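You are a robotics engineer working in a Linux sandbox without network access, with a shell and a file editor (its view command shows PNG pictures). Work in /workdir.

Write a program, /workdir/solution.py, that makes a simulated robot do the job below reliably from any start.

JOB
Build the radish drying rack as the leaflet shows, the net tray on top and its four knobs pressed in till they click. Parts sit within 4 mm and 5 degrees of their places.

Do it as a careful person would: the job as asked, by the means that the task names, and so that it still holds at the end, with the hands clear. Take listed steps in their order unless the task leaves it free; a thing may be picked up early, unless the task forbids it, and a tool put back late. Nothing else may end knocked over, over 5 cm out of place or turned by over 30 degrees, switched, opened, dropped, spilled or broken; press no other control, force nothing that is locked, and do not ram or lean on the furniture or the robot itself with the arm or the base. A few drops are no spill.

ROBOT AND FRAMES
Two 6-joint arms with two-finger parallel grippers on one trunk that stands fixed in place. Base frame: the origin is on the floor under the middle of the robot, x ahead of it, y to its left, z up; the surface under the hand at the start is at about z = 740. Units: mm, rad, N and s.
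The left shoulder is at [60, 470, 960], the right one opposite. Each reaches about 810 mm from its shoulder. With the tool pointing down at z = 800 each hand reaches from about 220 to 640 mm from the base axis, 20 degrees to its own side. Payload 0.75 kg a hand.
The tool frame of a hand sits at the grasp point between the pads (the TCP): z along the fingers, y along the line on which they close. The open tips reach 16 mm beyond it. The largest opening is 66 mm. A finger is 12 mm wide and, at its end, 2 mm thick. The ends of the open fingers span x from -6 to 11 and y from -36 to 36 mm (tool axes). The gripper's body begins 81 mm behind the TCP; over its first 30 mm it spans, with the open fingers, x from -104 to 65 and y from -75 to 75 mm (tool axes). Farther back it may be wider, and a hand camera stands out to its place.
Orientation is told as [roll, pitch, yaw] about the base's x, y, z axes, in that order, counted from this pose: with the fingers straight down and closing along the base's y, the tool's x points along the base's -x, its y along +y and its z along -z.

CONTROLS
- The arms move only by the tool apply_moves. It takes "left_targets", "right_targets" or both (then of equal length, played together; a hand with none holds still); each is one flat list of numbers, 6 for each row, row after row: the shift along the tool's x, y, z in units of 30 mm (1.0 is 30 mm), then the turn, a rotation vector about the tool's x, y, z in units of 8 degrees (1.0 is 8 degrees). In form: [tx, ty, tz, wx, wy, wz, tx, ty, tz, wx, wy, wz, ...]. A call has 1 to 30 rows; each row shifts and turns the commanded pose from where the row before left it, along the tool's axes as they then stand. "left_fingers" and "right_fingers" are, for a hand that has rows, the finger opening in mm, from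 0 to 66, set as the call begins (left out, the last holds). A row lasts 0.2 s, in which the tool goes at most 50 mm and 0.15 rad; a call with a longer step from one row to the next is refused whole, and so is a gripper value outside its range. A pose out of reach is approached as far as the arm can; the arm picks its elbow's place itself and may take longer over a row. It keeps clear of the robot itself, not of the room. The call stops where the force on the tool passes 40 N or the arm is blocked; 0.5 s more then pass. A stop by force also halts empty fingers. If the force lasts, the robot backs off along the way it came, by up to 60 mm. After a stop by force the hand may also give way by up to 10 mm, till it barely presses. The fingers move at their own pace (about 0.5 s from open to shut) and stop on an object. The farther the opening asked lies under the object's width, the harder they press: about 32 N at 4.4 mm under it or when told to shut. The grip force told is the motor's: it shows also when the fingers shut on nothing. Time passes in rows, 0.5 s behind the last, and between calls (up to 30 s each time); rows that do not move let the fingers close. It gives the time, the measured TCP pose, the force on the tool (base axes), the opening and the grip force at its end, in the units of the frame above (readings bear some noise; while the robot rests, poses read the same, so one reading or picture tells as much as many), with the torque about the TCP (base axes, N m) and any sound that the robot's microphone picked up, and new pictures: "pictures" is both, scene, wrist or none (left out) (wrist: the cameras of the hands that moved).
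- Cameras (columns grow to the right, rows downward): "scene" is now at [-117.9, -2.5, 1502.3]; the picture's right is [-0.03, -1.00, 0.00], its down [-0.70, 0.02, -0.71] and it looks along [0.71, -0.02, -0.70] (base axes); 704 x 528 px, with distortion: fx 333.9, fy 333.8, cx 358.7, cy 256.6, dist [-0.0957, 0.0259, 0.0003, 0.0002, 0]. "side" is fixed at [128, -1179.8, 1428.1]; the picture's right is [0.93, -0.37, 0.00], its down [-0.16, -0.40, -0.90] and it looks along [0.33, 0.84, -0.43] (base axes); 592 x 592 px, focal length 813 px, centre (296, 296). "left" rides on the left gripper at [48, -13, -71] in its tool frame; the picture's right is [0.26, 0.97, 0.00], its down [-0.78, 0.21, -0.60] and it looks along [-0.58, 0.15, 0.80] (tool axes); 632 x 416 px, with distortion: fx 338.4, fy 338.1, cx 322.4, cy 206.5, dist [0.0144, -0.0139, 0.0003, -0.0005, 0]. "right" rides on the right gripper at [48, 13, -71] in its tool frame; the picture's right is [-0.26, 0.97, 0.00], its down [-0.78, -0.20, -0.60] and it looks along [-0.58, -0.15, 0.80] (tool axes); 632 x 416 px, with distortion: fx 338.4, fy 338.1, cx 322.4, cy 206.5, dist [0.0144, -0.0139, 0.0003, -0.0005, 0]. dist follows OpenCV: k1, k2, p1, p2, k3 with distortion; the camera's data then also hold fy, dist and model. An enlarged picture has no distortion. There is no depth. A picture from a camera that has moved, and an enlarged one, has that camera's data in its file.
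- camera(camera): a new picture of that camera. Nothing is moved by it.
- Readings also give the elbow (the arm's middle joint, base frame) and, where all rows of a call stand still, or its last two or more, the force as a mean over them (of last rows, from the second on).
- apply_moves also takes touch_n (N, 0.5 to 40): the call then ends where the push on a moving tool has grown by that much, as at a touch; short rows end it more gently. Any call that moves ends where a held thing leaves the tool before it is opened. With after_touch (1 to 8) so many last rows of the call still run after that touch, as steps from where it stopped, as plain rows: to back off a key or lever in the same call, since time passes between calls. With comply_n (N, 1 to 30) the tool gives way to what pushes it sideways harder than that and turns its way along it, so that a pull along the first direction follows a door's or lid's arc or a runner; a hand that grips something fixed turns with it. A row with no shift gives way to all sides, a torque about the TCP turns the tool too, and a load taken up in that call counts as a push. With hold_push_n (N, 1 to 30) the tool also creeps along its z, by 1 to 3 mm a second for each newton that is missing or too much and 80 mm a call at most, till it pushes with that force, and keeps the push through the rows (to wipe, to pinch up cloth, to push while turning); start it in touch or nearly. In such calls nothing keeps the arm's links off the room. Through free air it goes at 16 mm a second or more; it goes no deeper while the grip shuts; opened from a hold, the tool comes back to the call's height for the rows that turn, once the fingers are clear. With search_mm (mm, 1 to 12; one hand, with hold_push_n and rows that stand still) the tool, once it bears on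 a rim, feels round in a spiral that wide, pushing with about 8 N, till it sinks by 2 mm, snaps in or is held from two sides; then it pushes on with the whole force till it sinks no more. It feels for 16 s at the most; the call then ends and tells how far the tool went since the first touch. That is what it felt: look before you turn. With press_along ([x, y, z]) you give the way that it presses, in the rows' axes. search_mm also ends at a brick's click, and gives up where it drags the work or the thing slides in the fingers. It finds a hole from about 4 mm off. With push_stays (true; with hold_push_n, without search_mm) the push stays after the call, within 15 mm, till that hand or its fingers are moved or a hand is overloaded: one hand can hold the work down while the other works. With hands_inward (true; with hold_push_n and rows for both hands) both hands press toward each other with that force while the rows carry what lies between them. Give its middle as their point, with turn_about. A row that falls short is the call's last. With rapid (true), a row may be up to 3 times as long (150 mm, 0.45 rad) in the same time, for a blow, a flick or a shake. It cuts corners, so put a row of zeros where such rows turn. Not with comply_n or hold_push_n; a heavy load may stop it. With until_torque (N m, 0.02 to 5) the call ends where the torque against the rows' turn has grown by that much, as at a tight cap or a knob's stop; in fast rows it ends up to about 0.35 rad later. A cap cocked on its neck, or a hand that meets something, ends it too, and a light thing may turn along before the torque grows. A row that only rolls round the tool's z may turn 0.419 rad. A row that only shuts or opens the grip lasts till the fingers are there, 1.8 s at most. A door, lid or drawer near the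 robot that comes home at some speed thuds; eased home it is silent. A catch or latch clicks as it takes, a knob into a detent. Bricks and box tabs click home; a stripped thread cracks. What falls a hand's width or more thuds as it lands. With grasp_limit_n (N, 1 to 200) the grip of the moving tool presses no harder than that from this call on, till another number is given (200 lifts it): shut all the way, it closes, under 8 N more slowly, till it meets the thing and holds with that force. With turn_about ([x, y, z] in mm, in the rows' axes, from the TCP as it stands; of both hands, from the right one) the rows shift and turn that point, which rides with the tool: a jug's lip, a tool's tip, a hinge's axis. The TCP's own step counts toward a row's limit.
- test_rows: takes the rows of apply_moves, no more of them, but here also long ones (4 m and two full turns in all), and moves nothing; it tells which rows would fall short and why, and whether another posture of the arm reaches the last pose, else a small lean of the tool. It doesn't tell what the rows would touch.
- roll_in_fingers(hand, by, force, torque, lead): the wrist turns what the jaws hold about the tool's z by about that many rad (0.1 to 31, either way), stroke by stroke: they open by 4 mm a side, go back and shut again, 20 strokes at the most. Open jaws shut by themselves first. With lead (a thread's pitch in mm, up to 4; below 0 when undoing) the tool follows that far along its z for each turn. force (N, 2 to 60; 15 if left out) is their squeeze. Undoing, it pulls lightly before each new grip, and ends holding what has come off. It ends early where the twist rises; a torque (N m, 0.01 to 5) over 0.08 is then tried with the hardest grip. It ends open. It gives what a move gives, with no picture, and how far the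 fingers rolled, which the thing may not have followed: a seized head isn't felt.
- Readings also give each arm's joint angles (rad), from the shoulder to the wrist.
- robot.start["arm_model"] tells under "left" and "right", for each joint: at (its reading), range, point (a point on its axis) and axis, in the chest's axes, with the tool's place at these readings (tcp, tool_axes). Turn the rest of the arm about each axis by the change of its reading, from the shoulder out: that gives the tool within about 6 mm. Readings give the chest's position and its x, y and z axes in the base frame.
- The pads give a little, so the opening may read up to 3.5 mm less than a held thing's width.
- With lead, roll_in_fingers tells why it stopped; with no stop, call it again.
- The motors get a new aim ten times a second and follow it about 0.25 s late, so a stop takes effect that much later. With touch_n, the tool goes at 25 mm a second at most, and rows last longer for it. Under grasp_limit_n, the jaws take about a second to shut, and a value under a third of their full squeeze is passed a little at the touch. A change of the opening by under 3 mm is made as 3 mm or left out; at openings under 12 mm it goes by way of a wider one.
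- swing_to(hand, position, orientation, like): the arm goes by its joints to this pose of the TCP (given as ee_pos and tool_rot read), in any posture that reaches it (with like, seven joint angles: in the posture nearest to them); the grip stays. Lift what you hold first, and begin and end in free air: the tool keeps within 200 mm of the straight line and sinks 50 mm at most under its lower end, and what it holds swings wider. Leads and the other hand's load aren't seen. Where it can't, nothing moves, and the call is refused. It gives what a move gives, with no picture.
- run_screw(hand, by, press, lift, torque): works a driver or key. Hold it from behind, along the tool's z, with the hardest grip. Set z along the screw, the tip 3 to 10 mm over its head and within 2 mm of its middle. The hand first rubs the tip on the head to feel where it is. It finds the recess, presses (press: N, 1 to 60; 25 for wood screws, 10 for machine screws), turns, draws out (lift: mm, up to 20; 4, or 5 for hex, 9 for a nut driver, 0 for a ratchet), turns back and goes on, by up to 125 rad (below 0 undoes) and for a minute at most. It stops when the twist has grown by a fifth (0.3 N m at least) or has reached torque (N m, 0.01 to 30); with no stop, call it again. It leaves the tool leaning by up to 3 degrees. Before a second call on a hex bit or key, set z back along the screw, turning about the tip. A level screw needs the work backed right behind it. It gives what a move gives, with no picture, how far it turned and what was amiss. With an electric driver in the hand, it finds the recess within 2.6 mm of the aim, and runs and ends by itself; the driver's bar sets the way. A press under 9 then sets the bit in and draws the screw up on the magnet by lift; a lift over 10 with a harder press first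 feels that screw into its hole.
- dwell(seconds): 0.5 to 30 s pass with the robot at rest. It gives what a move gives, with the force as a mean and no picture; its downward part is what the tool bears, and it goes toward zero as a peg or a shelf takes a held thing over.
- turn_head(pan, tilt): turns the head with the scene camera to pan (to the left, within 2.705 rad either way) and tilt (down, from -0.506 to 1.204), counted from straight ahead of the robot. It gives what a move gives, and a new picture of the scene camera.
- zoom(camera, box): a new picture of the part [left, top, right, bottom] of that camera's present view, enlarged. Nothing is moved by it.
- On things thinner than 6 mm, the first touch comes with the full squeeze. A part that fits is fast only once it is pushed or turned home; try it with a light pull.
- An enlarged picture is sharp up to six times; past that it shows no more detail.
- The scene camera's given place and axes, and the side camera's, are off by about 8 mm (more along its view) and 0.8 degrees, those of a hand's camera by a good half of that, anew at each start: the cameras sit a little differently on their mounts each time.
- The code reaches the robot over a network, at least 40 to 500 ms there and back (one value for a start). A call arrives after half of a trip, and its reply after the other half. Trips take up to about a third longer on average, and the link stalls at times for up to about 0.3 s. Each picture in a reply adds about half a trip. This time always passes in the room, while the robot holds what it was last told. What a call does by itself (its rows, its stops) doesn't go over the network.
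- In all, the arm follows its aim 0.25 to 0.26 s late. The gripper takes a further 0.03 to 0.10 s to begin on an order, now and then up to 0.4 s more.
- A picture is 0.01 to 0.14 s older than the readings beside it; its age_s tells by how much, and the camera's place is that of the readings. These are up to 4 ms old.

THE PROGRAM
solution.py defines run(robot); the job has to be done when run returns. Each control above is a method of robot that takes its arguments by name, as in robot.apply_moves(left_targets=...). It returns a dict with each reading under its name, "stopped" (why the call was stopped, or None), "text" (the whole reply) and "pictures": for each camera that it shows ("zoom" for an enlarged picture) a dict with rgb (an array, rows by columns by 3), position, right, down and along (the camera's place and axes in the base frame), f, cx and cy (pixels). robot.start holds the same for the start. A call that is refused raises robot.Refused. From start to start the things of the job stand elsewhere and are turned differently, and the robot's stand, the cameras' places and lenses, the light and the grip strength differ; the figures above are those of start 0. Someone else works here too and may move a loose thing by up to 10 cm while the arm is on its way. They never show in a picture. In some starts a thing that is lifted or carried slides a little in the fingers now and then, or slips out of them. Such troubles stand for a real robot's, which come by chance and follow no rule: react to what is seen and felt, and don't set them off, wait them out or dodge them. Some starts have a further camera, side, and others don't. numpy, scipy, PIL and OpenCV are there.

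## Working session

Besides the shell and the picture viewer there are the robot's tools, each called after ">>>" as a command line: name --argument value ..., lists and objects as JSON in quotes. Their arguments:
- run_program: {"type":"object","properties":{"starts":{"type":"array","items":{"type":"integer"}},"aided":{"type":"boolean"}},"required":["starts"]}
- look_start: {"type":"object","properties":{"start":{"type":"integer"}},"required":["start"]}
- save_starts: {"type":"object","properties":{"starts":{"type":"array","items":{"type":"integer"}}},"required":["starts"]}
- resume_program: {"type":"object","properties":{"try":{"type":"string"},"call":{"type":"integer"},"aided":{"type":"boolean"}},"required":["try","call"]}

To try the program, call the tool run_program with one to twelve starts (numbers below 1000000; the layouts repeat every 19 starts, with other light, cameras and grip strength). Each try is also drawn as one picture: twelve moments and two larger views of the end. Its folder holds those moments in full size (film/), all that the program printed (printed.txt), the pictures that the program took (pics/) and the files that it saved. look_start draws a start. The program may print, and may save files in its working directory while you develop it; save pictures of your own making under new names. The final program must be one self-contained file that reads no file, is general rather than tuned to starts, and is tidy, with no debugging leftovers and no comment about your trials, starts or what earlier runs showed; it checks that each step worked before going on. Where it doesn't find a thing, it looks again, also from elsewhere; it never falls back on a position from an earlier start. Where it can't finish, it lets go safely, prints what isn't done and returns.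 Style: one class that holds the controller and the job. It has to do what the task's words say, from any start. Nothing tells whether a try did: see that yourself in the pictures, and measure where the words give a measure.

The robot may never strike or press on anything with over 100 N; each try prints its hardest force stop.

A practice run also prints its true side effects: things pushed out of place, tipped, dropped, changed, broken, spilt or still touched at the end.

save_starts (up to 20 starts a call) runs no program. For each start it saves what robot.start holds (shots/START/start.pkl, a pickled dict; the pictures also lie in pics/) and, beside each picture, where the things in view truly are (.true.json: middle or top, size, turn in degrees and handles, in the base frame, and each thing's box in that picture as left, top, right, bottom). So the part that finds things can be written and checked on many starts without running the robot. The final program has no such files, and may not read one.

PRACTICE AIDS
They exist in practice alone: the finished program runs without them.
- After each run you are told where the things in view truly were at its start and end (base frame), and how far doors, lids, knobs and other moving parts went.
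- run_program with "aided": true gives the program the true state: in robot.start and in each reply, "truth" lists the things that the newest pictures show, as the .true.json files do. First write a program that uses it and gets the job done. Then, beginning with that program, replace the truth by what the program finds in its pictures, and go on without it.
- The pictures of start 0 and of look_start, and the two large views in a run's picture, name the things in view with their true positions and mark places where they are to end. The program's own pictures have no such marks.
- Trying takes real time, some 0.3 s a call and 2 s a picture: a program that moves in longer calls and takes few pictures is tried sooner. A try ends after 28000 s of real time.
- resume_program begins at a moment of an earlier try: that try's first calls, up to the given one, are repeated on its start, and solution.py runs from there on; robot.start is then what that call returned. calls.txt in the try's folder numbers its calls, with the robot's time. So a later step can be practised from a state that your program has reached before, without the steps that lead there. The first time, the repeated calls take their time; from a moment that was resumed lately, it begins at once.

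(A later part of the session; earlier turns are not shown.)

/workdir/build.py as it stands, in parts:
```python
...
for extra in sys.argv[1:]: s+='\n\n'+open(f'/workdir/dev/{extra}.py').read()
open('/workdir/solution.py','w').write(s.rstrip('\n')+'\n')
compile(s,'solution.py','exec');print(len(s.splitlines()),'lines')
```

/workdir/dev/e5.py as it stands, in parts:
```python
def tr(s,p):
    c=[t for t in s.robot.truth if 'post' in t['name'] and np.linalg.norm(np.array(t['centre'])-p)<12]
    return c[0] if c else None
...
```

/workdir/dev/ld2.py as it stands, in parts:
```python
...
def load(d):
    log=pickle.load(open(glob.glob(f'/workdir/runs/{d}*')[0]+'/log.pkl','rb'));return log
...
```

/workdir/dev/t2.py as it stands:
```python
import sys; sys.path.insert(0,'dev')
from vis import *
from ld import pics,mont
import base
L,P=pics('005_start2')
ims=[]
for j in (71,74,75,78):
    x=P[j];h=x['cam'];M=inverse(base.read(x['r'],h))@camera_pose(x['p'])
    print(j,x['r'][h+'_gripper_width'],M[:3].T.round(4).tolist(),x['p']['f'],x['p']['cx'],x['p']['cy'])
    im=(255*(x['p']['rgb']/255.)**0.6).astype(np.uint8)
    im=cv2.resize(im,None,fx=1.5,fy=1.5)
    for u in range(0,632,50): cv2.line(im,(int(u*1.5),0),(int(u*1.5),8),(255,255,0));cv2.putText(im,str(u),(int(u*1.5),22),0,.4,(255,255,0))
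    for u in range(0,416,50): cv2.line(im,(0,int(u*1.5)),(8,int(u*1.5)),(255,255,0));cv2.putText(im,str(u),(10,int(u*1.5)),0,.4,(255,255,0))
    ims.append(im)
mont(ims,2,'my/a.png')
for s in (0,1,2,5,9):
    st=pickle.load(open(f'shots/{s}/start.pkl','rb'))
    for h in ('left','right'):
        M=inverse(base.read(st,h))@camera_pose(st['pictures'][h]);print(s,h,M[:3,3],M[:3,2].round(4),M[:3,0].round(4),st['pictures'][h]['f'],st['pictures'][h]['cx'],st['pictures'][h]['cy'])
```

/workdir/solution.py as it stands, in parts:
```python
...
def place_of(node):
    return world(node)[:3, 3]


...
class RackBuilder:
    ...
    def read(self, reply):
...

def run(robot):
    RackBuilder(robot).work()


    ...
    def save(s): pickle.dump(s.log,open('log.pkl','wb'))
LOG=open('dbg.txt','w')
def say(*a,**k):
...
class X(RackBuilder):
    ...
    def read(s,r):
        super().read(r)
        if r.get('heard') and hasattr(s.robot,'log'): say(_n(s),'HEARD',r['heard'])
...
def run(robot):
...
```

```bash
cd /workdir && cat src/0_head.py src/a_geometry.py src/b_shapes.py src/d_parts.py src/e_arms.py
```

```text
"""Builds the radish drying rack: drip tray, posts, slatted tray, posts, net tray, knobs.

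The parts are found by fitting their shapes to the edges in the pictures. Lengths are in mm,
angles in rad unless a name or a note says degrees.
"""

import contextlib
import itertools
from types import SimpleNamespace

import cv2
import numpy as np
from scipy.optimize import least_squares
from scipy.spatial import ConvexHull, KDTree
from scipy.spatial.transform import Rotation

TABLE_Z = 740.0


# ---------------------------------------------------------------- poses

UP = np.array([0.0, 0.0, 1.0])
TOOL_DOWN = np.diag([-1.0, 1.0, -1.0])


def pose(place=(0, 0, 0), turn=None):
    """A 4 x 4 pose from a place and a rotation matrix."""
    T = np.eye(4)
    T[:3, 3] = place
    if turn is not None:
        T[:3, :3] = turn
    return T


def inverse(T):
    return pose(-T[:3, :3].T @ T[:3, 3], T[:3, :3].T)


def carry(T, points):
    """Points of the frame T, told in the frame that T is told in."""
    return np.asarray(points, float) @ T[:3, :3].T + T[:3, 3]


def rotation(vector):
    return cv2.Rodrigues(np.asarray(vector, float))[0]


def rotation_vector(R):
    return Rotation.from_matrix(R).as_rotvec()


def about_z(angle):
    c, s = np.cos(angle), np.sin(angle)
    return np.array([[c, -s, 0], [s, c, 0], [0, 0, 1]])


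def about_y(angle):
    c, s = np.cos(angle), np.sin(angle)
    return np.array([[c, 0, s], [0, 1, 0], [-s, 0, c]])


def twist(step):
    """The pose for a shift and a rotation vector."""
    return pose(step[:3], rotation(step[3:]))


def untwist(T):
    return np.r_[T[:3, 3], rotation_vector(T[:3, :3])]


def shifted(T, by):
    return pose(T[:3, 3] + by, T[:3, :3])


def unit(v):
    return v / np.maximum(np.linalg.norm(v, axis=-1, keepdims=True), 1e-9)


def wrap(angle):
    return (angle + np.pi) % (2 * np.pi) - np.pi


def bearing(v):
    return np.arctan2(v[1], v[0])


def angle_between(a, b):
    """In degrees."""
    return np.degrees(np.arccos(np.clip(unit(a) @ unit(b), -1, 1)))


def spread(shift, turn):
    """Six standard deviations from millimetres and degrees (one number or three each)."""
    return np.r_[np.ones(3) * shift, np.radians(np.ones(3) * turn)] + 1e-6


def frame(T, parent=None, shape=None, **more):
    """A node of the scene, equal only to itself: a pose in its parent's frame, and perhaps a shape."""
    return SimpleNamespace(identity=object(), T=T, parent=parent, shape=shape, **more)


def world(node):
    return node.T if node.parent is None else world(node.parent) @ node.T


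def lineage(node):
    return [] if node is None else [node] + lineage(node.parent)


def family(nodes, elder):
    """Of these nodes, the elder and all that it bears."""
    return [node for node in nodes if elder in lineage(node)]


def place_of(node):
    return world(node)[:3, 3]


def attach(node, parent):
    """Hangs a node on another parent without moving it."""
    T = world(node)
    node.parent, node.T = parent, T if parent is None else inverse(world(parent)) @ T


# ---------------------------------------------------------------- shapes

TABLE, BAMBOO, BROWN, BOARD, HOLE, METAL, NET, RED, DARK, ROOM = range(10)
COLOURS = np.array([(95, 118, 135), (175, 140, 85), (135, 90, 60), (88, 60, 48), (42, 24, 14),
                    (160, 160, 158), (55, 115, 70), (155, 40, 35), (36, 36, 36), (165, 162, 152)], float)


def lathe(profile, x=0.0, y=0.0):
    """Bands of a turned solid; the profile's (radius, z, material) run upward along its outside."""
    return [(x, y, r0, z0, r1, z1, m) for (r0, z0, m), (r1, z1, _) in zip(profile, profile[1:])]


def hull(corners, material):
    """A convex solid: its face planes, its edges and its material."""
    corners = np.array(corners, float)
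    solid = ConvexHull(corners)
    planes, edges = solid.equations, []
    for face, neighbours in enumerate(solid.neighbors):
        for k, other in enumerate(neighbours):
            if other > face and planes[face, :3] @ planes[other, :3] < 0.99:
                edges.append(corners[np.delete(solid.simplices[face], k)])
    return np.unique(planes.round(6), axis=0), np.array(edges), material


def block(xs, ys, zs, material):
    return hull(list(itertools.product(xs, ys, zs)), material)


def shape(bands=(), hulls=(), hidden=(), fine=()):
    """A shape of turned bands and convex solids; hidden solids give no edges, fine ones only from near by."""
    bands = np.array(bands, float).reshape(-1, 7)
    rings = np.unique(np.r_[bands[:, :4], bands[:, [0, 1, 4, 5]]], axis=0)
    rings = rings[rings[:, 2] > 0]
    solids = [*hulls, *hidden, *fine]
    rim = np.c_[rings[:, 2], rings[:, 2], 0 * rings[:, 2]]
    extent = np.concatenate([rings[:, [0, 1, 3]] - rim, rings[:, [0, 1, 3]] + rim]
                            + [edges.reshape(-1, 3) for _, edges, _ in solids])
    lines, details = (np.concatenate([np.zeros((0, 2, 3))] + [solid[1] for solid in some]) for some in (hulls, fine))
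    return SimpleNamespace(bands=bands, rings=rings, lines=lines, details=details, solids=solids,
                           low=extent.min(0), high=extent.max(0))


def cast_shape(form, origin, rays):
    """Distance, material and normal where unit rays from origin first meet a shape."""
    count = len(rays)
    reach, material, normal = np.full(count, np.inf), np.zeros(count, int), np.zeros((count, 3))
    every = np.arange(count)

    def take(t, m, n):
        nearer = t < reach
        reach[nearer], material[nearer], normal[nearer] = t[nearer], m[nearer], n[nearer]

    if len(form.bands):
        x, y, r0, z0, r1, z1, kind = form.bands.T
        ox, oy, oz = origin[0] - x, origin[1] - y, origin[2] - z0
        dx, dy, dz = rays[:, :1], rays[:, 1:2], rays[:, 2:]
        flat = z0 == z1
        slope = (r1 - r0) / np.where(flat, 1, z1 - z0)
        radius = r0 + slope * oz
        a = dx * dx + dy * dy - (slope * dz) ** 2
        b = ox * dx + oy * dy - radius * slope * dz
        root = np.sqrt(b * b - a * (ox * ox + oy * oy - radius ** 2))
        t = np.where(flat, -oz / dz, (-b - np.sign(z1 - z0) * root) / a)
        px, py = ox + t * dx, oy + t * dy
        r = np.hypot(px, py)
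        share = np.where(flat, (r - r0) / (r1 - r0), (oz + t * dz) / (z1 - z0))
        t = np.where((t > 0) & (share >= 0) & (share <= 1), t, np.inf)
        k = t.argmin(1)
        out = (z1 - z0)[k] / r[every, k]
        take(t[every, k], kind[k].astype(int),
             unit(np.c_[px[every, k] * out, py[every, k] * out, (r0 - r1)[k]]))
    for planes, _, kind in form.solids:
        rate = rays @ planes[:, :3].T
        t = -(planes[:, :3] @ origin + planes[:, 3]) / rate
        entries = np.where(rate < 0, t, -np.inf)
        k = entries.argmax(1)
        entry = entries[every, k]
        hit = (entry > 0) & (entry < np.where(rate > 0, t, np.inf).min(1))
        take(np.where(hit, entry, np.inf), np.full(count, kind), planes[k, :3])
    return reach, material, normal


def cast(things, origin, rays):
    """As cast_shape for a whole scene on the table; also tells which thing is met (-1: none)."""
    with np.errstate(all="ignore"):
        reach = np.where(rays[:, 2] < 0, (TABLE_Z - 3 - origin[2]) / rays[:, 2], 1e6)
        material, normal = np.full(len(rays), TABLE), np.tile(UP, (len(rays), 1))
        owner = np.full(len(rays), -1)
        for number, thing in enumerate(things):
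            T, form = world(thing), thing.shape
            start, local = carry(inverse(T), origin), rays @ T[:3, :3]
            a, b = (form.low - 0.1 - start) / local, (form.high + 0.1 - start) / local
            near = np.flatnonzero(np.maximum(np.minimum(a, b).max(1), 0) < np.maximum(a, b).min(1))
            if len(near):
                t, m, n = cast_shape(form, start, local[near])
                nearer = t < np.where(owner[near] < 0, np.inf, reach[near])
                k = near[nearer]
                reach[k], material[k], owner[k] = t[nearer], m[nearer], number
                normal[k] = n[nearer] @ T[:3, :3].T
    return reach, material, normal, owner


def outline(form, eye, pitch):
    """Points and tangents along a shape's edges and silhouettes, pitch radians apart for the eye."""
    x, y, r0, z0, r1, z1, _ = form.bands[form.bands[:, 3] < form.bands[:, 5]].T
    ex, ey = eye[0] - x, eye[1] - y
    cosine = (r0 + (r1 - r0) / (z1 - z0) * (eye[2] - z0)) / np.maximum(np.hypot(ex, ey), 1e-6)
    lines = [form.lines, form.details] if np.linalg.norm(eye) < 350 else [form.lines]
    for side in (1, -1):
        phi = np.arctan2(ey, ex) + side * np.arccos(np.clip(cosine, -1, 1))
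        ends = [np.c_[x + r * np.cos(phi), y + r * np.sin(phi), z] for r, z in ((r0, z0), (r1, z1))]
        lines.append(np.stack(ends, 1)[np.abs(cosine) < 1])
    points, tangents = [np.zeros((0, 3))], [np.zeros((0, 3))]
    for a, b in np.concatenate(lines):
        count = int(round(np.linalg.norm(b - a) / (pitch * np.linalg.norm((a + b) / 2 - eye))))
        points.append(a + np.outer((np.arange(count) + 0.5) / max(count, 1), b - a))
        tangents.append(np.tile(unit(b - a), (count, 1)))
    for x, y, r, z in form.rings:
        count = max(6, int(3 * np.pi * r / (pitch * np.linalg.norm(eye - (x, y, z)))))
        phi = (np.arange(count) + 0.3) * 2 * np.pi / count
        points.append(np.c_[x + r * np.cos(phi), y + r * np.sin(phi), np.full(count, z)])
        tangents.append(np.c_[-np.sin(phi), np.cos(phi), np.zeros(count)])
    return np.concatenate(points), np.concatenate(tangents)


# ---------------------------------------------------------------- the kit

TRAY_HEIGHT, POST_BODY, PEG = 32.0, 58.0, 12.0
TIER = TRAY_HEIGHT + POST_BODY
WALL_TOP, FLOOR_TOP = 27.1, 7.7
POST_RADIUS, KNOB_RADIUS, KNOB_HEAD = 9.47, 11.65, 19.15
CORNERS = [np.array([x, y, TRAY_HEIGHT]) for x in (-110, 110) for y in (-68, 68)]
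HOLES = [np.array([x, 0, 16.0]) for x in range(-120, 121, 48)]
FLOORS = {"drip tray": METAL, "slatted tray": BAMBOO, "net tray": NET}
TRAYS = list(FLOORS)
COUNTS = {"post": 8, "knob": 4, "board": 2} | dict.fromkeys(TRAYS, 1)
WIDTHS = {"post": 2 * POST_RADIUS, "knob": 2 * KNOB_RADIUS} | dict.fromkeys(TRAYS, 8.0)
WEIGHTS = {"post": 0.15, "knob": 0.1} | dict.fromkeys(TRAYS, 2.0)  # N; the table bears the rest of the drip tray
LOWER_PEG = [(0, -11.8, BAMBOO), (4.7, -11.8, BAMBOO), (5.9, -10.6, BAMBOO)]


def tray_shape(floor):
    bush = [(0, 0, BROWN), (13.42, 0, BROWN), (13.42, 31.8, BROWN), (7.7, 31.8, BROWN),
            (6.15, 30.5, HOLE), (6.15, 18.8, HOLE), (0, 18.8, HOLE)]
    walls = [block((-101, 101), (y - 4, y + 4), (4.1, WALL_TOP), BAMBOO) for y in (-68, 68)]
    walls += [block((x - 4, x + 4), (-59, 59), (4.1, WALL_TOP), BAMBOO) for x in (-110, 110)]
    bands = [band for x, y, _ in CORNERS for band in lathe(bush, x, y)]
    if floor != BAMBOO:
        return shape(bands, walls + [block((-106, 106), (-64, 64), (4, FLOOR_TOP), floor)])
    slats = [block((x - 5.9, x + 5.9), (-64, 64), (4.85, FLOOR_TOP), floor) for x in 17.63 * np.arange(-5, 6)]
    return shape(bands, walls, fine=slats)


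def post_shape():
    half = LOWER_PEG + [(5.9, 0, BAMBOO), (POST_RADIUS, 0, BAMBOO)]
    return shape(lathe(half + [(r, POST_BODY - z, m) for r, z, m in half[::-1]]))


def knob_shape():
    head = [(5.9, 0), (10.9, 0), (KNOB_RADIUS, 3.6), (KNOB_RADIUS, 14.15), (9.05, KNOB_HEAD), (0, KNOB_HEAD)]
    return shape(lathe(LOWER_PEG + [(r, z, RED) for r, z in head]))


def board_shape():
    holes = [band for x, _, z in HOLES for band in lathe([(6.43, z + 0.05, HOLE), (0, z + 0.05, HOLE)], x)]
    return shape(holes, [block((-142, 142), (-20, 20), (0, 16), BOARD)])


def skin(form, pitch=7.0):
    """Points spread over a shape's edges and round faces."""
    points = [np.linspace(a, b, int(np.linalg.norm(b - a) / pitch) + 2) for a, b in [*form.lines, *form.details]]
    for x, y, r0, z0, r1, z1, _ in form.bands:
        for r, z in np.linspace((r0, z0), (r1, z1), int(abs(z1 - z0) / pitch) + 2):
            phi = np.linspace(0, 2 * np.pi, int(r) + 2)
            points.append(np.c_[x + r * np.cos(phi), y + r * np.sin(phi), np.full(len(phi), z)])
    points = np.concatenate(points)
    points = points[np.argsort(-points[:, 2], kind="stable")]
    return points[np.unique(np.round(points / 5), axis=0, return_index=True)[1]]


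SHAPES = {kind: tray_shape(floor) for kind, floor in FLOORS.items()}
SHAPES.update({"post": post_shape(), "knob": knob_shape(), "board": board_shape()})
SKINS = {kind: skin(form) for kind, form in SHAPES.items()}
BOXES = {kind: block(*zip(form.low, form.high), DARK) for kind, form in SHAPES.items()}


def part(kind, T, parent=None):
    """A part; trays and boards have their origin underneath, posts and knobs above the lower peg."""
    return frame(T, parent, SHAPES[kind], kind=kind)


def of_kind(things, *kinds):
    return [thing for thing in things if thing.kind in kinds]


def skins(things):
    return np.concatenate([np.zeros((0, 3))] + [carry(world(thing), SKINS[thing.kind]) for thing in things])


def foot(thing):
    """The point of a part that meets its seat first."""
    return np.zeros(3) if thing.kind in TRAYS else -PEG * UP


def fastener(tray):
    """The kind of part that goes into a tray's corners."""
    return "knob" if tray.kind == TRAYS[-1] else "post"


def rack(T, tiers):
    """The parts of a rack that stands at T and is built up to so many trays, the top one last."""
    things = [part(TRAYS[0], T)]
    for kind in TRAYS[1:tiers]:
        below = things[-1]
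        things += [part("post", pose(corner), below) for corner in CORNERS] + [part(kind, pose(TIER * UP), below)]
    return things


def laid(place, heading):
    """The pose of a post or knob that lies with its top toward heading."""
    return pose(place, about_z(heading) @ about_y(np.pi / 2))


def resting_poses(kind, spot):
    """Poses in which a part lies at a spot on the table."""
    if kind in TRAYS:
        return [pose(spot, about_z(turn)) for turn in np.radians((90, 45, 135, 0))]
    return [laid(spot + WIDTHS[kind] / 2 * UP, heading) for heading in np.radians((180, 90, -90, 0))]


def set_down(kind, T):
    """The pose T, raised or lowered till the part touches the table."""
    return shifted(T, (TABLE_Z - carry(T, SKINS[kind])[:, 2].min()) * UP)


def top_tray(things, base):
    return max(of_kind(family(things, base), *TRAYS), key=lambda tray: TRAYS.index(tray.kind))


def standing_in(things, tray, corner):
    """The post or knob in a tray's corner, or None."""
    return next((t for t in things if t.parent is tray and np.linalg.norm(t.T[:3, 3] - corner) < 10), None)


def in_socket(T, socket):
    """The pose of a post whose top is as at T, and whose lower peg is in a socket."""
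    top = carry(T, POST_BODY * UP)
    turn = rotation(np.cross(T[:3, 2], unit(top - carry(socket, -PEG / 2 * UP))))
    return pose(top, turn) @ shifted(T, -top)


def is_lying(thing):
    return abs(world(thing)[2, 2]) < 0.7


def leeway(thing, shift, turn):
    """The spread of a thing that may have shifted and turned on what it rests on."""
    return spread((0, shift, shift), (4 * turn, 0, 0)) if is_lying(thing) else spread((shift, shift, 0), (0, 0, turn))


# ---------------------------------------------------------------- arms and hands

UPPER_ARM, UPPER_BEND, FOREARM, HAND_LENGTH = 305.86, 0.196, 300.0, 199.8
JOINT_LOW = np.array([-1.9, -1.5, 0.6, -2.6, 0.22, -2.98])
JOINT_HIGH = np.array([1.9, 1.22, 2.95, 2.6, 2.12, 2.98])
FRICTION = np.array([1.5, 4.5, 6.0, 2.0, 2.0, 2.0]) / 1000  # how far an aim runs ahead of its joint, unloaded
STIFFNESS = 230e3  # N mm per rad
LINK_WEIGHTS = np.array([10.9, 11.0, 5.15])  # N, as if at the elbow, the wrist and the TCP
EASY_LOAD = 13.2e3  # N mm; with an eighth more the shoulder can no longer lift
SHIFT_GRID = np.array(list(itertools.product(range(-4, 5), repeat=3)), float)
ERROR_SPREAD = np.r_[np.full(6, 0.05), spread(12, 1.2), spread(1, 0.3)]
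MOUNTS = {"left": (48, -12.7, -70, -0.544, -0.4181, 1.2642),
          "right": (48, 12.7, -70, -0.4479, -0.5822, 1.7592)}
HAND_BODY = [block((-28, 28), (-75, 75), (-115, -78), DARK), block((-112, 0), (-32, 32), (-160, -86), DARK),
             hull([(x, y, z) for x, z in ((25, -70), (57, -66), (66, -78), (25, -115)) for y in (-26, 26)], DARK),
             block((-38, 38), (-45, 45), (-225, -110), DARK)]


def finger_shape(side):
    blade = [(x, y, 16.2) for x in (-1.55, 8.36) for y in (0, 2)]
    blade += [(x, y, -39.7) for x, y in ((21.1, 5.46), (19.67, 26.3), (-21.43, 5.46), (-20.43, 26.3))]
    knuckle = [(x, y, z) for y in (2, 30)
               for x, z in ((19.6, -36.7), (28.6, -45.7), (32.6, -53.7), (29.6, -65), (-22.4, -39.7), (-30.4, -65))]
    return shape([], [hull(np.multiply(blade, (1, side, 1)), DARK)], [hull(np.multiply(knuckle, (1, side, 1)), DARK)])


def make_arm(name):
    """An arm: its joints as read (q) and as commanded (aim), its errors, and the nodes of its hand."""
    side = 1 if name == "left" else -1
    hand = frame(np.eye(4))
    return SimpleNamespace(
        name=name, side=side, shoulder=np.array([60.0, 470 * side, 960]), hand=hand, held=None,
        q=None, aim=None, way=np.zeros(6), sag=np.zeros(6), width=66.0, force=np.zeros(3),
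        errors=np.zeros(18), slack=np.eye(4), sightings=[], camera=frame(twist(np.array(MOUNTS[name])), hand),
        body=frame(np.eye(4), hand, shape(hidden=HAND_BODY), kind="hand"),
        fingers=[frame(np.eye(4), hand, finger_shape(s), kind="finger") for s in (-1, 1)])


def elbow_and_wrist(q):
    upper, fore = q[1] + UPPER_BEND, q[1] + q[2]
    elbow = UPPER_ARM * np.array([np.sin(upper), 0, np.cos(upper)])
    return np.array([elbow, elbow + FOREARM * np.array([np.sin(fore), 0, np.cos(fore)])]) @ about_z(q[0]).T


def forward(q):
    """The tool's pose, seen from the shoulder."""
    R = about_z(q[0]) @ about_y(q[1] + q[2]) @ about_z(q[3]) @ about_y(q[4]) @ about_z(q[5])
    return pose(elbow_and_wrist(q)[1] + HAND_LENGTH * R[:, 2], R)


def backward(T):
    """The joints for a tool pose seen from the shoulder, elbow up; None if it lies too far."""
    wrist = T[:3, 3] - HAND_LENGTH * T[:3, 2]
    out, span = np.hypot(*wrist[:2]), np.linalg.norm(wrist)
    cosine = (UPPER_ARM ** 2 + span ** 2 - FOREARM ** 2) / (2 * UPPER_ARM * span)
    if cosine > 1:
        return None
    upper = np.arctan2(out, wrist[2]) - np.arccos(cosine)
    fore = np.arctan2(out - UPPER_ARM * np.sin(upper), wrist[2] - UPPER_ARM * np.cos(upper))
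    M = (about_z(bearing(wrist)) @ about_y(fore)).T @ T[:3, :3]
    return np.array([bearing(wrist), upper - UPPER_BEND, fore - upper + UPPER_BEND, np.arctan2(M[1, 2], M[0, 2]),
                     np.arccos(np.clip(M[2, 2], -1, 1)), np.arctan2(M[2, 1], -M[2, 0])])


def jacobian(q):
    """How the tool shifts and turns, in base axes, with each joint."""
    T = forward(q)
    moved = [forward(q + step) for step in 1e-5 * np.eye(6)]
    return 1e5 * np.array([np.r_[M[:3, 3] - T[:3, 3], rotation_vector(M[:3, :3] @ T[:3, :3].T)] for M in moved]).T


def modelled_pose(arm, q, errors):
    """Where the hand truly is at these readings, given the errors of the joints, the base and the tool."""
    return shifted(twist(errors[6:12]) @ forward(q + errors[:6]) @ twist(errors[12:]), arm.shoulder)


def hand_pose(arm, q):
    return modelled_pose(arm, q, arm.errors) @ arm.slack


def joints_for(arm, T, margin=0.0):
    """The readings that truly put the hand at T; None if they lie beyond the limits less a margin."""
    errors = arm.errors
    q = backward(inverse(twist(errors[6:12])) @ shifted(T, -arm.shoulder) @ inverse(twist(errors[12:]) @ arm.slack))
    if q is None:
        return None
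    q = wrap(q - errors[:6])
    return q if np.all((q > JOINT_LOW + margin) & (q < JOINT_HIGH - margin)) else None


def learn_errors(arm):
    """Fits the arm's errors to the poses in which its camera has seen the hand."""
    def misses(x):
        return np.concatenate([untwist(inverse(modelled_pose(arm, q, x * ERROR_SPREAD)) @ T) / doubt
                               for q, T, doubt in arm.sightings] + [x])

    arm.errors = least_squares(misses, arm.errors / ERROR_SPREAD, loss="soft_l1", f_scale=2.5, max_nfev=12).x * ERROR_SPREAD


def shoulder_load(q, load):
    """The torque on the shoulder from the weight of the arm, and of a load that has its pose in the hand."""
    T, outward = forward(q), about_z(q[0])[:, 0]
    torque = LINK_WEIGHTS @ np.vstack([elbow_and_wrist(q), T[:3, 3]]) @ outward
    return torque + (WEIGHTS[load.kind] * carry(T, load.T[:3, 3]) @ outward if load else 0)


def friction(arm, q):
    """The joints' friction at q; the shoulder's grows with its load."""
    return FRICTION + (0, 0.26 * shoulder_load(q, arm.held) / STIFFNESS, 0, 0, 0, 0)


def aim_for(arm, q):
    """The aims that bring the joints to q, on the way that they are going."""
    return q + FRICTION + friction(arm, q) * (arm.way - 1) + arm.sag


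def give_way(way, step, band):
    """What joints do when their aims step: how far they move, and how far they then pull against their friction."""
    strain = way * band + step
    return strain - np.clip(strain, -band, band), np.clip(strain / band, -1, 1)


def shift_for(arm, q, way, point, goal, height_weight):
    """The shift of the command that brings a point of the hand nearest to goal, whichever joints stick."""
    here = carry(hand_pose(arm, q), point)
    motion = 1e5 * np.array([carry(hand_pose(arm, q + step), point) - here for step in 1e-5 * np.eye(6)])
    steps = np.linalg.inv(jacobian(q))[:, :3].T
    best = miss = goal - here
    bands = np.outer((0.75, 1.25), friction(arm, q))
    for size in (4.5, 1.2, 0.3):
        shifts = best + size * SHIFT_GRID
        cost = 0.004 * ((shifts - miss) ** 2).sum(1)
        for band in bands:
            cost += (((give_way(way, shifts @ steps, band)[0] @ motion - miss) * (1, 1, height_weight)) ** 2).sum(1)
        best = shifts[cost.argmin()]
    return best


def leaning(heading, tilt, roll=0.0):
    """A tool that points down and leans its tips toward heading, the camera behind them; degrees of tilt and roll."""
    return about_z(heading) @ about_y(np.pi - np.radians(tilt)) @ about_z(np.radians(roll))


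def rows_between(aims):
    """The rows of apply_moves that take the commanded pose through these joint aims."""
    poses = [forward(aim) for aim in aims]
    steps = [untwist(inverse(A) @ B) for A, B in zip(poses, poses[1:])]
    return np.array(steps) / np.r_[np.full(3, 30), np.full(3, np.radians(8))]


def joint_line(start, end, step=38.0, eased=True):
    """Joint vectors from start (left out) to end, with the tool going step mm a row at most."""
    A, B = forward(start), forward(end)
    length = max(np.abs(end - start)[:3].max() * 400, np.linalg.norm(B[:3, 3] - A[:3, 3]))
    count = int(max(length / step, np.abs(end - start).max() / 0.12)) + 1
    while True:
        share = np.arange(count + 1) / count
        share = 0.2 * share + 0.4 * (1 - np.cos(np.pi * share)) if eased else share
        path = start + np.outer(share, end - start)
        rows = rows_between(path)
        excess = max(np.linalg.norm(rows[:, :3], axis=1).max() * 30 / step, np.linalg.norm(rows[:, 3:], axis=1).max() / 0.88)
        if excess <= 1:
            return list(path[1:])
        count = int(count * excess) + 1
```

```bash
cd /workdir && cat dev/replay.py my/t2.py; cat > my/q1.py <<'E'
import sys,pickle
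sys.path.insert(0,'/workdir')
exec(open('/workdir/solution.py').read().split("def run(robot):\n    st=")[0].replace("LOG=open('dbg.txt','w')","LOG=None"))
st=pickle.load(open('runs/044_start83/state_471.pkl','rb'))
for t in st['things']: print(t.kind,place_of(t).round(1),getattr(t.parent,'kind',t.parent and 'node'))
for a in st['arms']: print(a.name,place_of(a.hand),a.width,a.held and a.held.kind)
log=pickle.load(open('runs/054_start83/log.pkl','rb')) if __import__('os').path.exists('runs/054_start83/log.pkl') else None
for n,k,r in log:
    print(n,[ (t['name'],t['centre'],t['tilt']) for t in r.get('truth',[]) if 'post' in t['name']])
E
python my/q1.py
```

```text
# replays a try offline up to a call, with the try's own code; gives the builder and the module's globals
import glob,pickle,os,sys,cv2,numpy as np,types,tempfile
class Stop(BaseException): pass
def decode(r):
    r=dict(r);r['pictures']={k:dict(p,rgb=cv2.imdecode(p['rgb'],1) if p['rgb'].ndim<3 else p['rgb']) for k,p in r.get('pictures',{}).items()};return r
def state(d,N):
    D=glob.glob(f'/workdir/runs/{d}*')[0];f=f'{D}/state_{N}.pkl'
    if os.path.exists(f): return pickle.load(open(f,'rb'))
    log=pickle.load(open(D+'/log.pkl','rb'));cwd=os.getcwd();os.chdir(tempfile.mkdtemp())
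    G={'__name__':'x'};exec(open(D+'/solution.py').read(),G)
    class Fake:
        start=log[0][2];Refused=KeyError;n=0
        def __getattr__(s,name):
            def g(**k):
                Fake.n+=1
                if Fake.n>N: raise Stop
                assert log[Fake.n][0]==name,(Fake.n,name,log[Fake.n][0])
                return decode(log[Fake.n][2])
            return g
    b=G['RackBuilder'](Fake())
    try: b.work()
    except Stop: pass
    os.chdir(cwd);st={k:v for k,v in b.__dict__.items() if k!='robot'};pickle.dump(st,open(f,'wb'));return st
def collect(d,method='look'):
    """States (and arguments) just before each call of a method, with the number of calls made by then."""
    D=glob.glob(f'/workdir/runs/{d}*')[0];f=f'{D}/states_{method}.pkl'
    if os.path.exists(f): return pickle.load(open(f,'rb'))
    log=pickle.load(open(D+'/log.pkl','rb'));cwd=os.getcwd();os.chdir(tempfile.mkdtemp())
    G={'__name__':'x'};exec(open(D+'/solution.py').read(),G);out=[]
    class Fake:
        start=log[0][2];Refused=KeyError;n=0
        def __getattr__(s,name):
            def g(**k):
                Fake.n+=1
                if Fake.n>=len(log) or log[Fake.n][0]!=name: raise Stop
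                return decode(log[Fake.n][2])
            return g
    B=G['RackBuilder'];orig=getattr(B,method)
    def hook(s,*a,**k):
        out.append((Fake.n,pickle.dumps(({k:v for k,v in s.__dict__.items() if k not in('robot','head_picture')},a))));return orig(s,*a,**k)
    setattr(B,method,hook)
    try: B(Fake()).work()
    except Stop: pass
    os.chdir(cwd);pickle.dump(out,open(f,'wb'));return out
if __name__=='__main__':
    for d in sys.argv[1:]: print(d,len(collect(d)))
import sys,pickle,glob,numpy as np
np.set_printoptions(precision=1,suppress=True,linewidth=200)
D=glob.glob(f'/workdir/runs/{sys.argv[1]}*')[0];log=pickle.load(open(D+'/log.pkl','rb'))
a=int(sys.argv[2]);b=int(sys.argv[3]) if len(sys.argv)>3 else len(log)-1
for n in range(a%len(log),b+1):
    name,k,r=log[n];h='left' if 'left_targets' in k else 'right'
    if name!='apply_moves': print(n,name);continue
    T=[(*[int(v) for v in t['centre']],int(t['yaw']),t['tilt']) for t in r.get('truth',[]) if 'drip' in t['name'] or 'slat' in t['name'] and t['centre'][2]>800 or 'post' in t['name'] and t['centre'][2]!=785]
    print(n,k.get(h+'_fingers'),k.get('grasp_limit_n'),r['t'],r[h+'_ee_pos'],'F',r[h+'_ft_force'],'w',r[h+'_gripper_width'],r[h+'_gripper_force'],r.get('heard') or '',T)
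net tray [ 542.7 -338.5  740. ] None
drip tray [465.9   9.2 740. ] None
post [395.2 117.5 772. ] drip tray
post [531.2 120.8 772. ] drip tray
post [ 400.6 -102.5  772. ] drip tray
post [536.6 -99.1 772. ] drip tray
slatted tray [467.1   9.7 830.3] drip tray
board [449. 200. 740.] None
board [ 455.5 -184.3  740. ] None
post [ 402.  -102.   862.6] slatted tray
post [538.1 -98.4 862.4] slatted tray
post [532.3 121.4 862.1] slatted tray
post [396.4 118.  862.2] slatted tray
knob [343.7 251.9 751.6] None
knob [ 450.4 -553.2  751.7] None
knob [ 303.6 -265.2  751.6] None
knob [ 673.8 -129.6  751.6] None
left [ 324.1  638.8 1056. ] 37.7 None
right [ 402.3 -101.3  906.8] 17.6 None
start [('bamboo post', [535.0, 137.0, 801.0], 1), ('bamboo post', [406.0, -87.0, 801.0], 1), ('bamboo post', [399.0, 133.0, 801.0], 1), ('bamboo post', [542.0, -82.0, 891.0], 0), ('bamboo post', [536.0, 138.0, 891.0], 0), ('bamboo post', [407.0, -86.0, 891.0], 0), ('bamboo post', [400.0, 134.0, 891.0], 0), ('bamboo post', [542.0, -82.0, 801.0], 2)]
apply_moves [('bamboo post', [534.0, 136.0, 801.0], 0), ('bamboo post', [405.0, -87.0, 801.0], 0), ('bamboo post', [399.0, 133.0, 801.0], 0), ('bamboo post', [541.0, -83.0, 891.0], 0), ('bamboo post', [535.0, 136.0, 891.0], 0), ('bamboo post', [405.0, -87.0, 891.0], 1), ('bamboo post', [399.0, 132.0, 891.0], 0), ('bamboo post', [541.0, -83.0, 801.0], 0)]
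apply_moves [('bamboo post', [534.0, 136.0, 801.0], 1), ('bamboo post', [405.0, -88.0, 801.0], 1), ('bamboo post', [398.0, 132.0, 801.0], 1), ('bamboo post', [540.0, -84.0, 891.0], 0), ('bamboo post', [534.0, 136.0, 891.0], 0), ('bamboo post', [405.0, -88.0, 892.0], 1), ('bamboo post', [398.0, 132.0, 891.0], 0), ('bamboo post', [541.0, -84.0, 801.0], 1)]
apply_moves [('bamboo post', [535.0, 137.0, 801.0], 0), ('bamboo post', [405.0, -87.0, 801.0], 0), ('bamboo post', [399.0, 133.0, 801.0], 0), ('bamboo post', [541.0, -83.0, 891.0], 0), ('bamboo post', [535.0, 136.0, 891.0], 0), ('bamboo post', [405.0, -87.0, 893.0], 1), ('bamboo post', [399.0, 132.0, 891.0], 0), ('bamboo post', [541.0, -83.0, 801.0], 0)]
apply_moves [('bamboo post', [535.0, 137.0, 801.0], 0), ('bamboo post', [405.0, -87.0, 801.0], 0), ('bamboo post', [399.0, 133.0, 801.0], 0), ('bamboo post', [541.0, -83.0, 891.0], 0), ('bamboo post', [535.0, 136.0, 891.0], 0), ('bamboo post', [406.0, -87.0, 893.0], 1), ('bamboo post', [399.0, 132.0, 891.0], 0), ('bamboo post', [541.0, -83.0, 801.0], 0)]
apply_moves [('bamboo post', [535.0, 137.0, 801.0], 0), ('bamboo post', [405.0, -87.0, 801.0], 0), ('bamboo post', [399.0, 133.0, 801.0], 0), ('bamboo post', [541.0, -83.0, 891.0], 0), ('bamboo post', [535.0, 136.0, 891.0], 0), ('bamboo post', [405.0, -87.0, 892.0], 1), ('bamboo post', [399.0, 132.0, 891.0], 0), ('bamboo post', [541.0, -83.0, 801.0], 0)]
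apply_moves [('bamboo post', [535.0, 137.0, 801.0], 0), ('bamboo post', [405.0, -87.0, 801.0], 0), ('bamboo post', [399.0, 133.0, 801.0], 0), ('bamboo post', [541.0, -83.0, 891.0], 0), ('bamboo post', [535.0, 136.0, 891.0], 0), ('bamboo post', [405.0, -87.0, 891.0], 0), ('bamboo post', [399.0, 132.0, 891.0], 0), ('bamboo post', [541.0, -83.0, 801.0], 0)]
apply_moves [('bamboo post', [535.0, 137.0, 801.0], 0), ('bamboo post', [405.0, -87.0, 801.0], 0), ('bamboo post', [399.0, 133.0, 801.0], 0), ('bamboo post', [541.0, -83.0, 891.0], 0), ('bamboo post', [535.0, 136.0, 891.0], 0), ('bamboo post', [405.0, -87.0, 891.0], 0), ('bamboo post', [399.0, 132.0, 891.0], 0), ('bamboo post', [541.0, -83.0, 801.0], 0)]
apply_moves [('bamboo post', [535.0, 137.0, 801.0], 0), ('bamboo post', [405.0, -87.0, 801.0], 0), ('bamboo post', [399.0, 133.0, 801.0], 0), ('bamboo post', [541.0, -83.0, 891.0], 0), ('bamboo post', [535.0, 136.0, 891.0], 0), ('bamboo post', [405.0, -87.0, 891.0], 0), ('bamboo post', [399.0, 132.0, 891.0], 0), ('bamboo post', [541.0, -83.0, 801.0], 0)]
```

```bash
cd /workdir && sed -i "s/np.linalg.norm(np.array(t\['centre'\])-p)<12/np.linalg.norm(np.array(t['centre'])-p)<35/" dev/e5.py && python build.py dbg w e5 && cat build.py
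```

```text
2106 lines
import sys,glob
parts=sorted(glob.glob('/workdir/src/*.py'))
s=''.join(open(p).read() for p in parts)
for extra in sys.argv[1:]: s+='\n\n'+open(f'/workdir/dev/{extra}.py').read()
open('/workdir/solution.py','w').write(s.rstrip('\n')+'\n')
compile(s,'solution.py','exec');print(len(s.splitlines()),'lines')
```

>>> resume_program --try "044_start83" --call 471 --aided true

```text
start 83: the program ran to its end; ended at 927 s after 192 calls; force stops 0; side effects: rack post1 on the floor; picture: runs/055_start83/film.png
truly, at the start (base frame, mm): drip tray middle [499.0, 20.0, 756.0], turned -73.0 degrees; slatted tray middle [492.0, 481.0, 756.0], turned -138.0 degrees; net tray middle [548.0, -322.0, 756.0], turned 175.0 degrees; bamboo post middle [428.0, 212.0, 785.0], turned -85.0 degrees; bamboo post middle [436.0, -167.0, 785.0], turned -90.0 degrees; bamboo post middle [476.0, 216.0, 785.0], turned -85.0 degrees; bamboo post middle [484.0, -167.0, 785.0], turned -90.0 degrees; bamboo post middle [523.0, 220.0, 785.0], turned -85.0 degrees; bamboo post middle [532.0, -167.0, 785.0], turned -90.0 degrees; bamboo post middle [571.0, 224.0, 785.0], turned -85.0 degrees; bamboo post middle [580.0, -167.0, 785.0], turned -90.0 degrees; corner knob middle [349.0, 36.0, 752.0], turned -54.0 degrees; corner knob middle [311.0, -253.0, 752.0], turned 125.0 degrees; corner knob middle [342.0, 265.0, 752.0], turned 12.0 degrees; corner knob middle [677.0, -108.0, 752.0], turned -157.0 degrees; peg board middle [460.0, -167.0, 748.0], turned -90.0 degrees
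truly, at the end (base frame, mm): drip tray middle [464.0, 23.0, 756.0], turned -87.0 degrees; slatted tray middle [415.0, -4.0, 811.0], turned 66.0 degrees; net tray middle [548.0, -322.0, 756.0], turned 175.0 degrees; bamboo post middle [489.0, 105.0, 766.0], turned -67.0 degrees; bamboo post middle [179.0, 395.0, 86.0], turned -124.0 degrees; bamboo post middle [392.0, 126.0, 802.0], turned -143.0 degrees; bamboo post middle [754.0, -160.0, 749.0], turned -92.0 degrees; bamboo post middle [931.0, 86.0, 750.0], turned -126.0 degrees; bamboo post middle [379.0, -91.0, 792.0], turned 59.0 degrees; bamboo post middle [268.0, -93.0, 749.0], turned -32.0 degrees; bamboo post middle [494.0, -130.0, 750.0], turned 83.0 degrees; corner knob middle [452.0, -537.0, 752.0], turned 90.0 degrees; corner knob middle [311.0, -253.0, 752.0], turned 125.0 degrees; corner knob middle [342.0, 265.0, 752.0], turned 12.0 degrees; corner knob middle [677.0, -108.0, 752.0], turned -157.0 degrees; peg board middle [460.0, -168.0, 748.0], turned -90.0 degrees
[407.7, -92.3, 906.8] [ 1.5  1.5 -0.4]
POP h1 2 steps 2 foot 0.8 1.2 1.2 top -0.7 -0.5 est 2.7 F -3.3 -3.4 1.3 t 1 z 892.0 n 70 [(70, 'thud, thud')] 10
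POP h1 8 steps 6 foot 0.3 0.5 1.3 top 0.4 -0.1 est 0.5 F -2.6 -3.7 1.3 t 0 z 892.0 n 192 [(192, 'thud, thud')] 6
end gone
```

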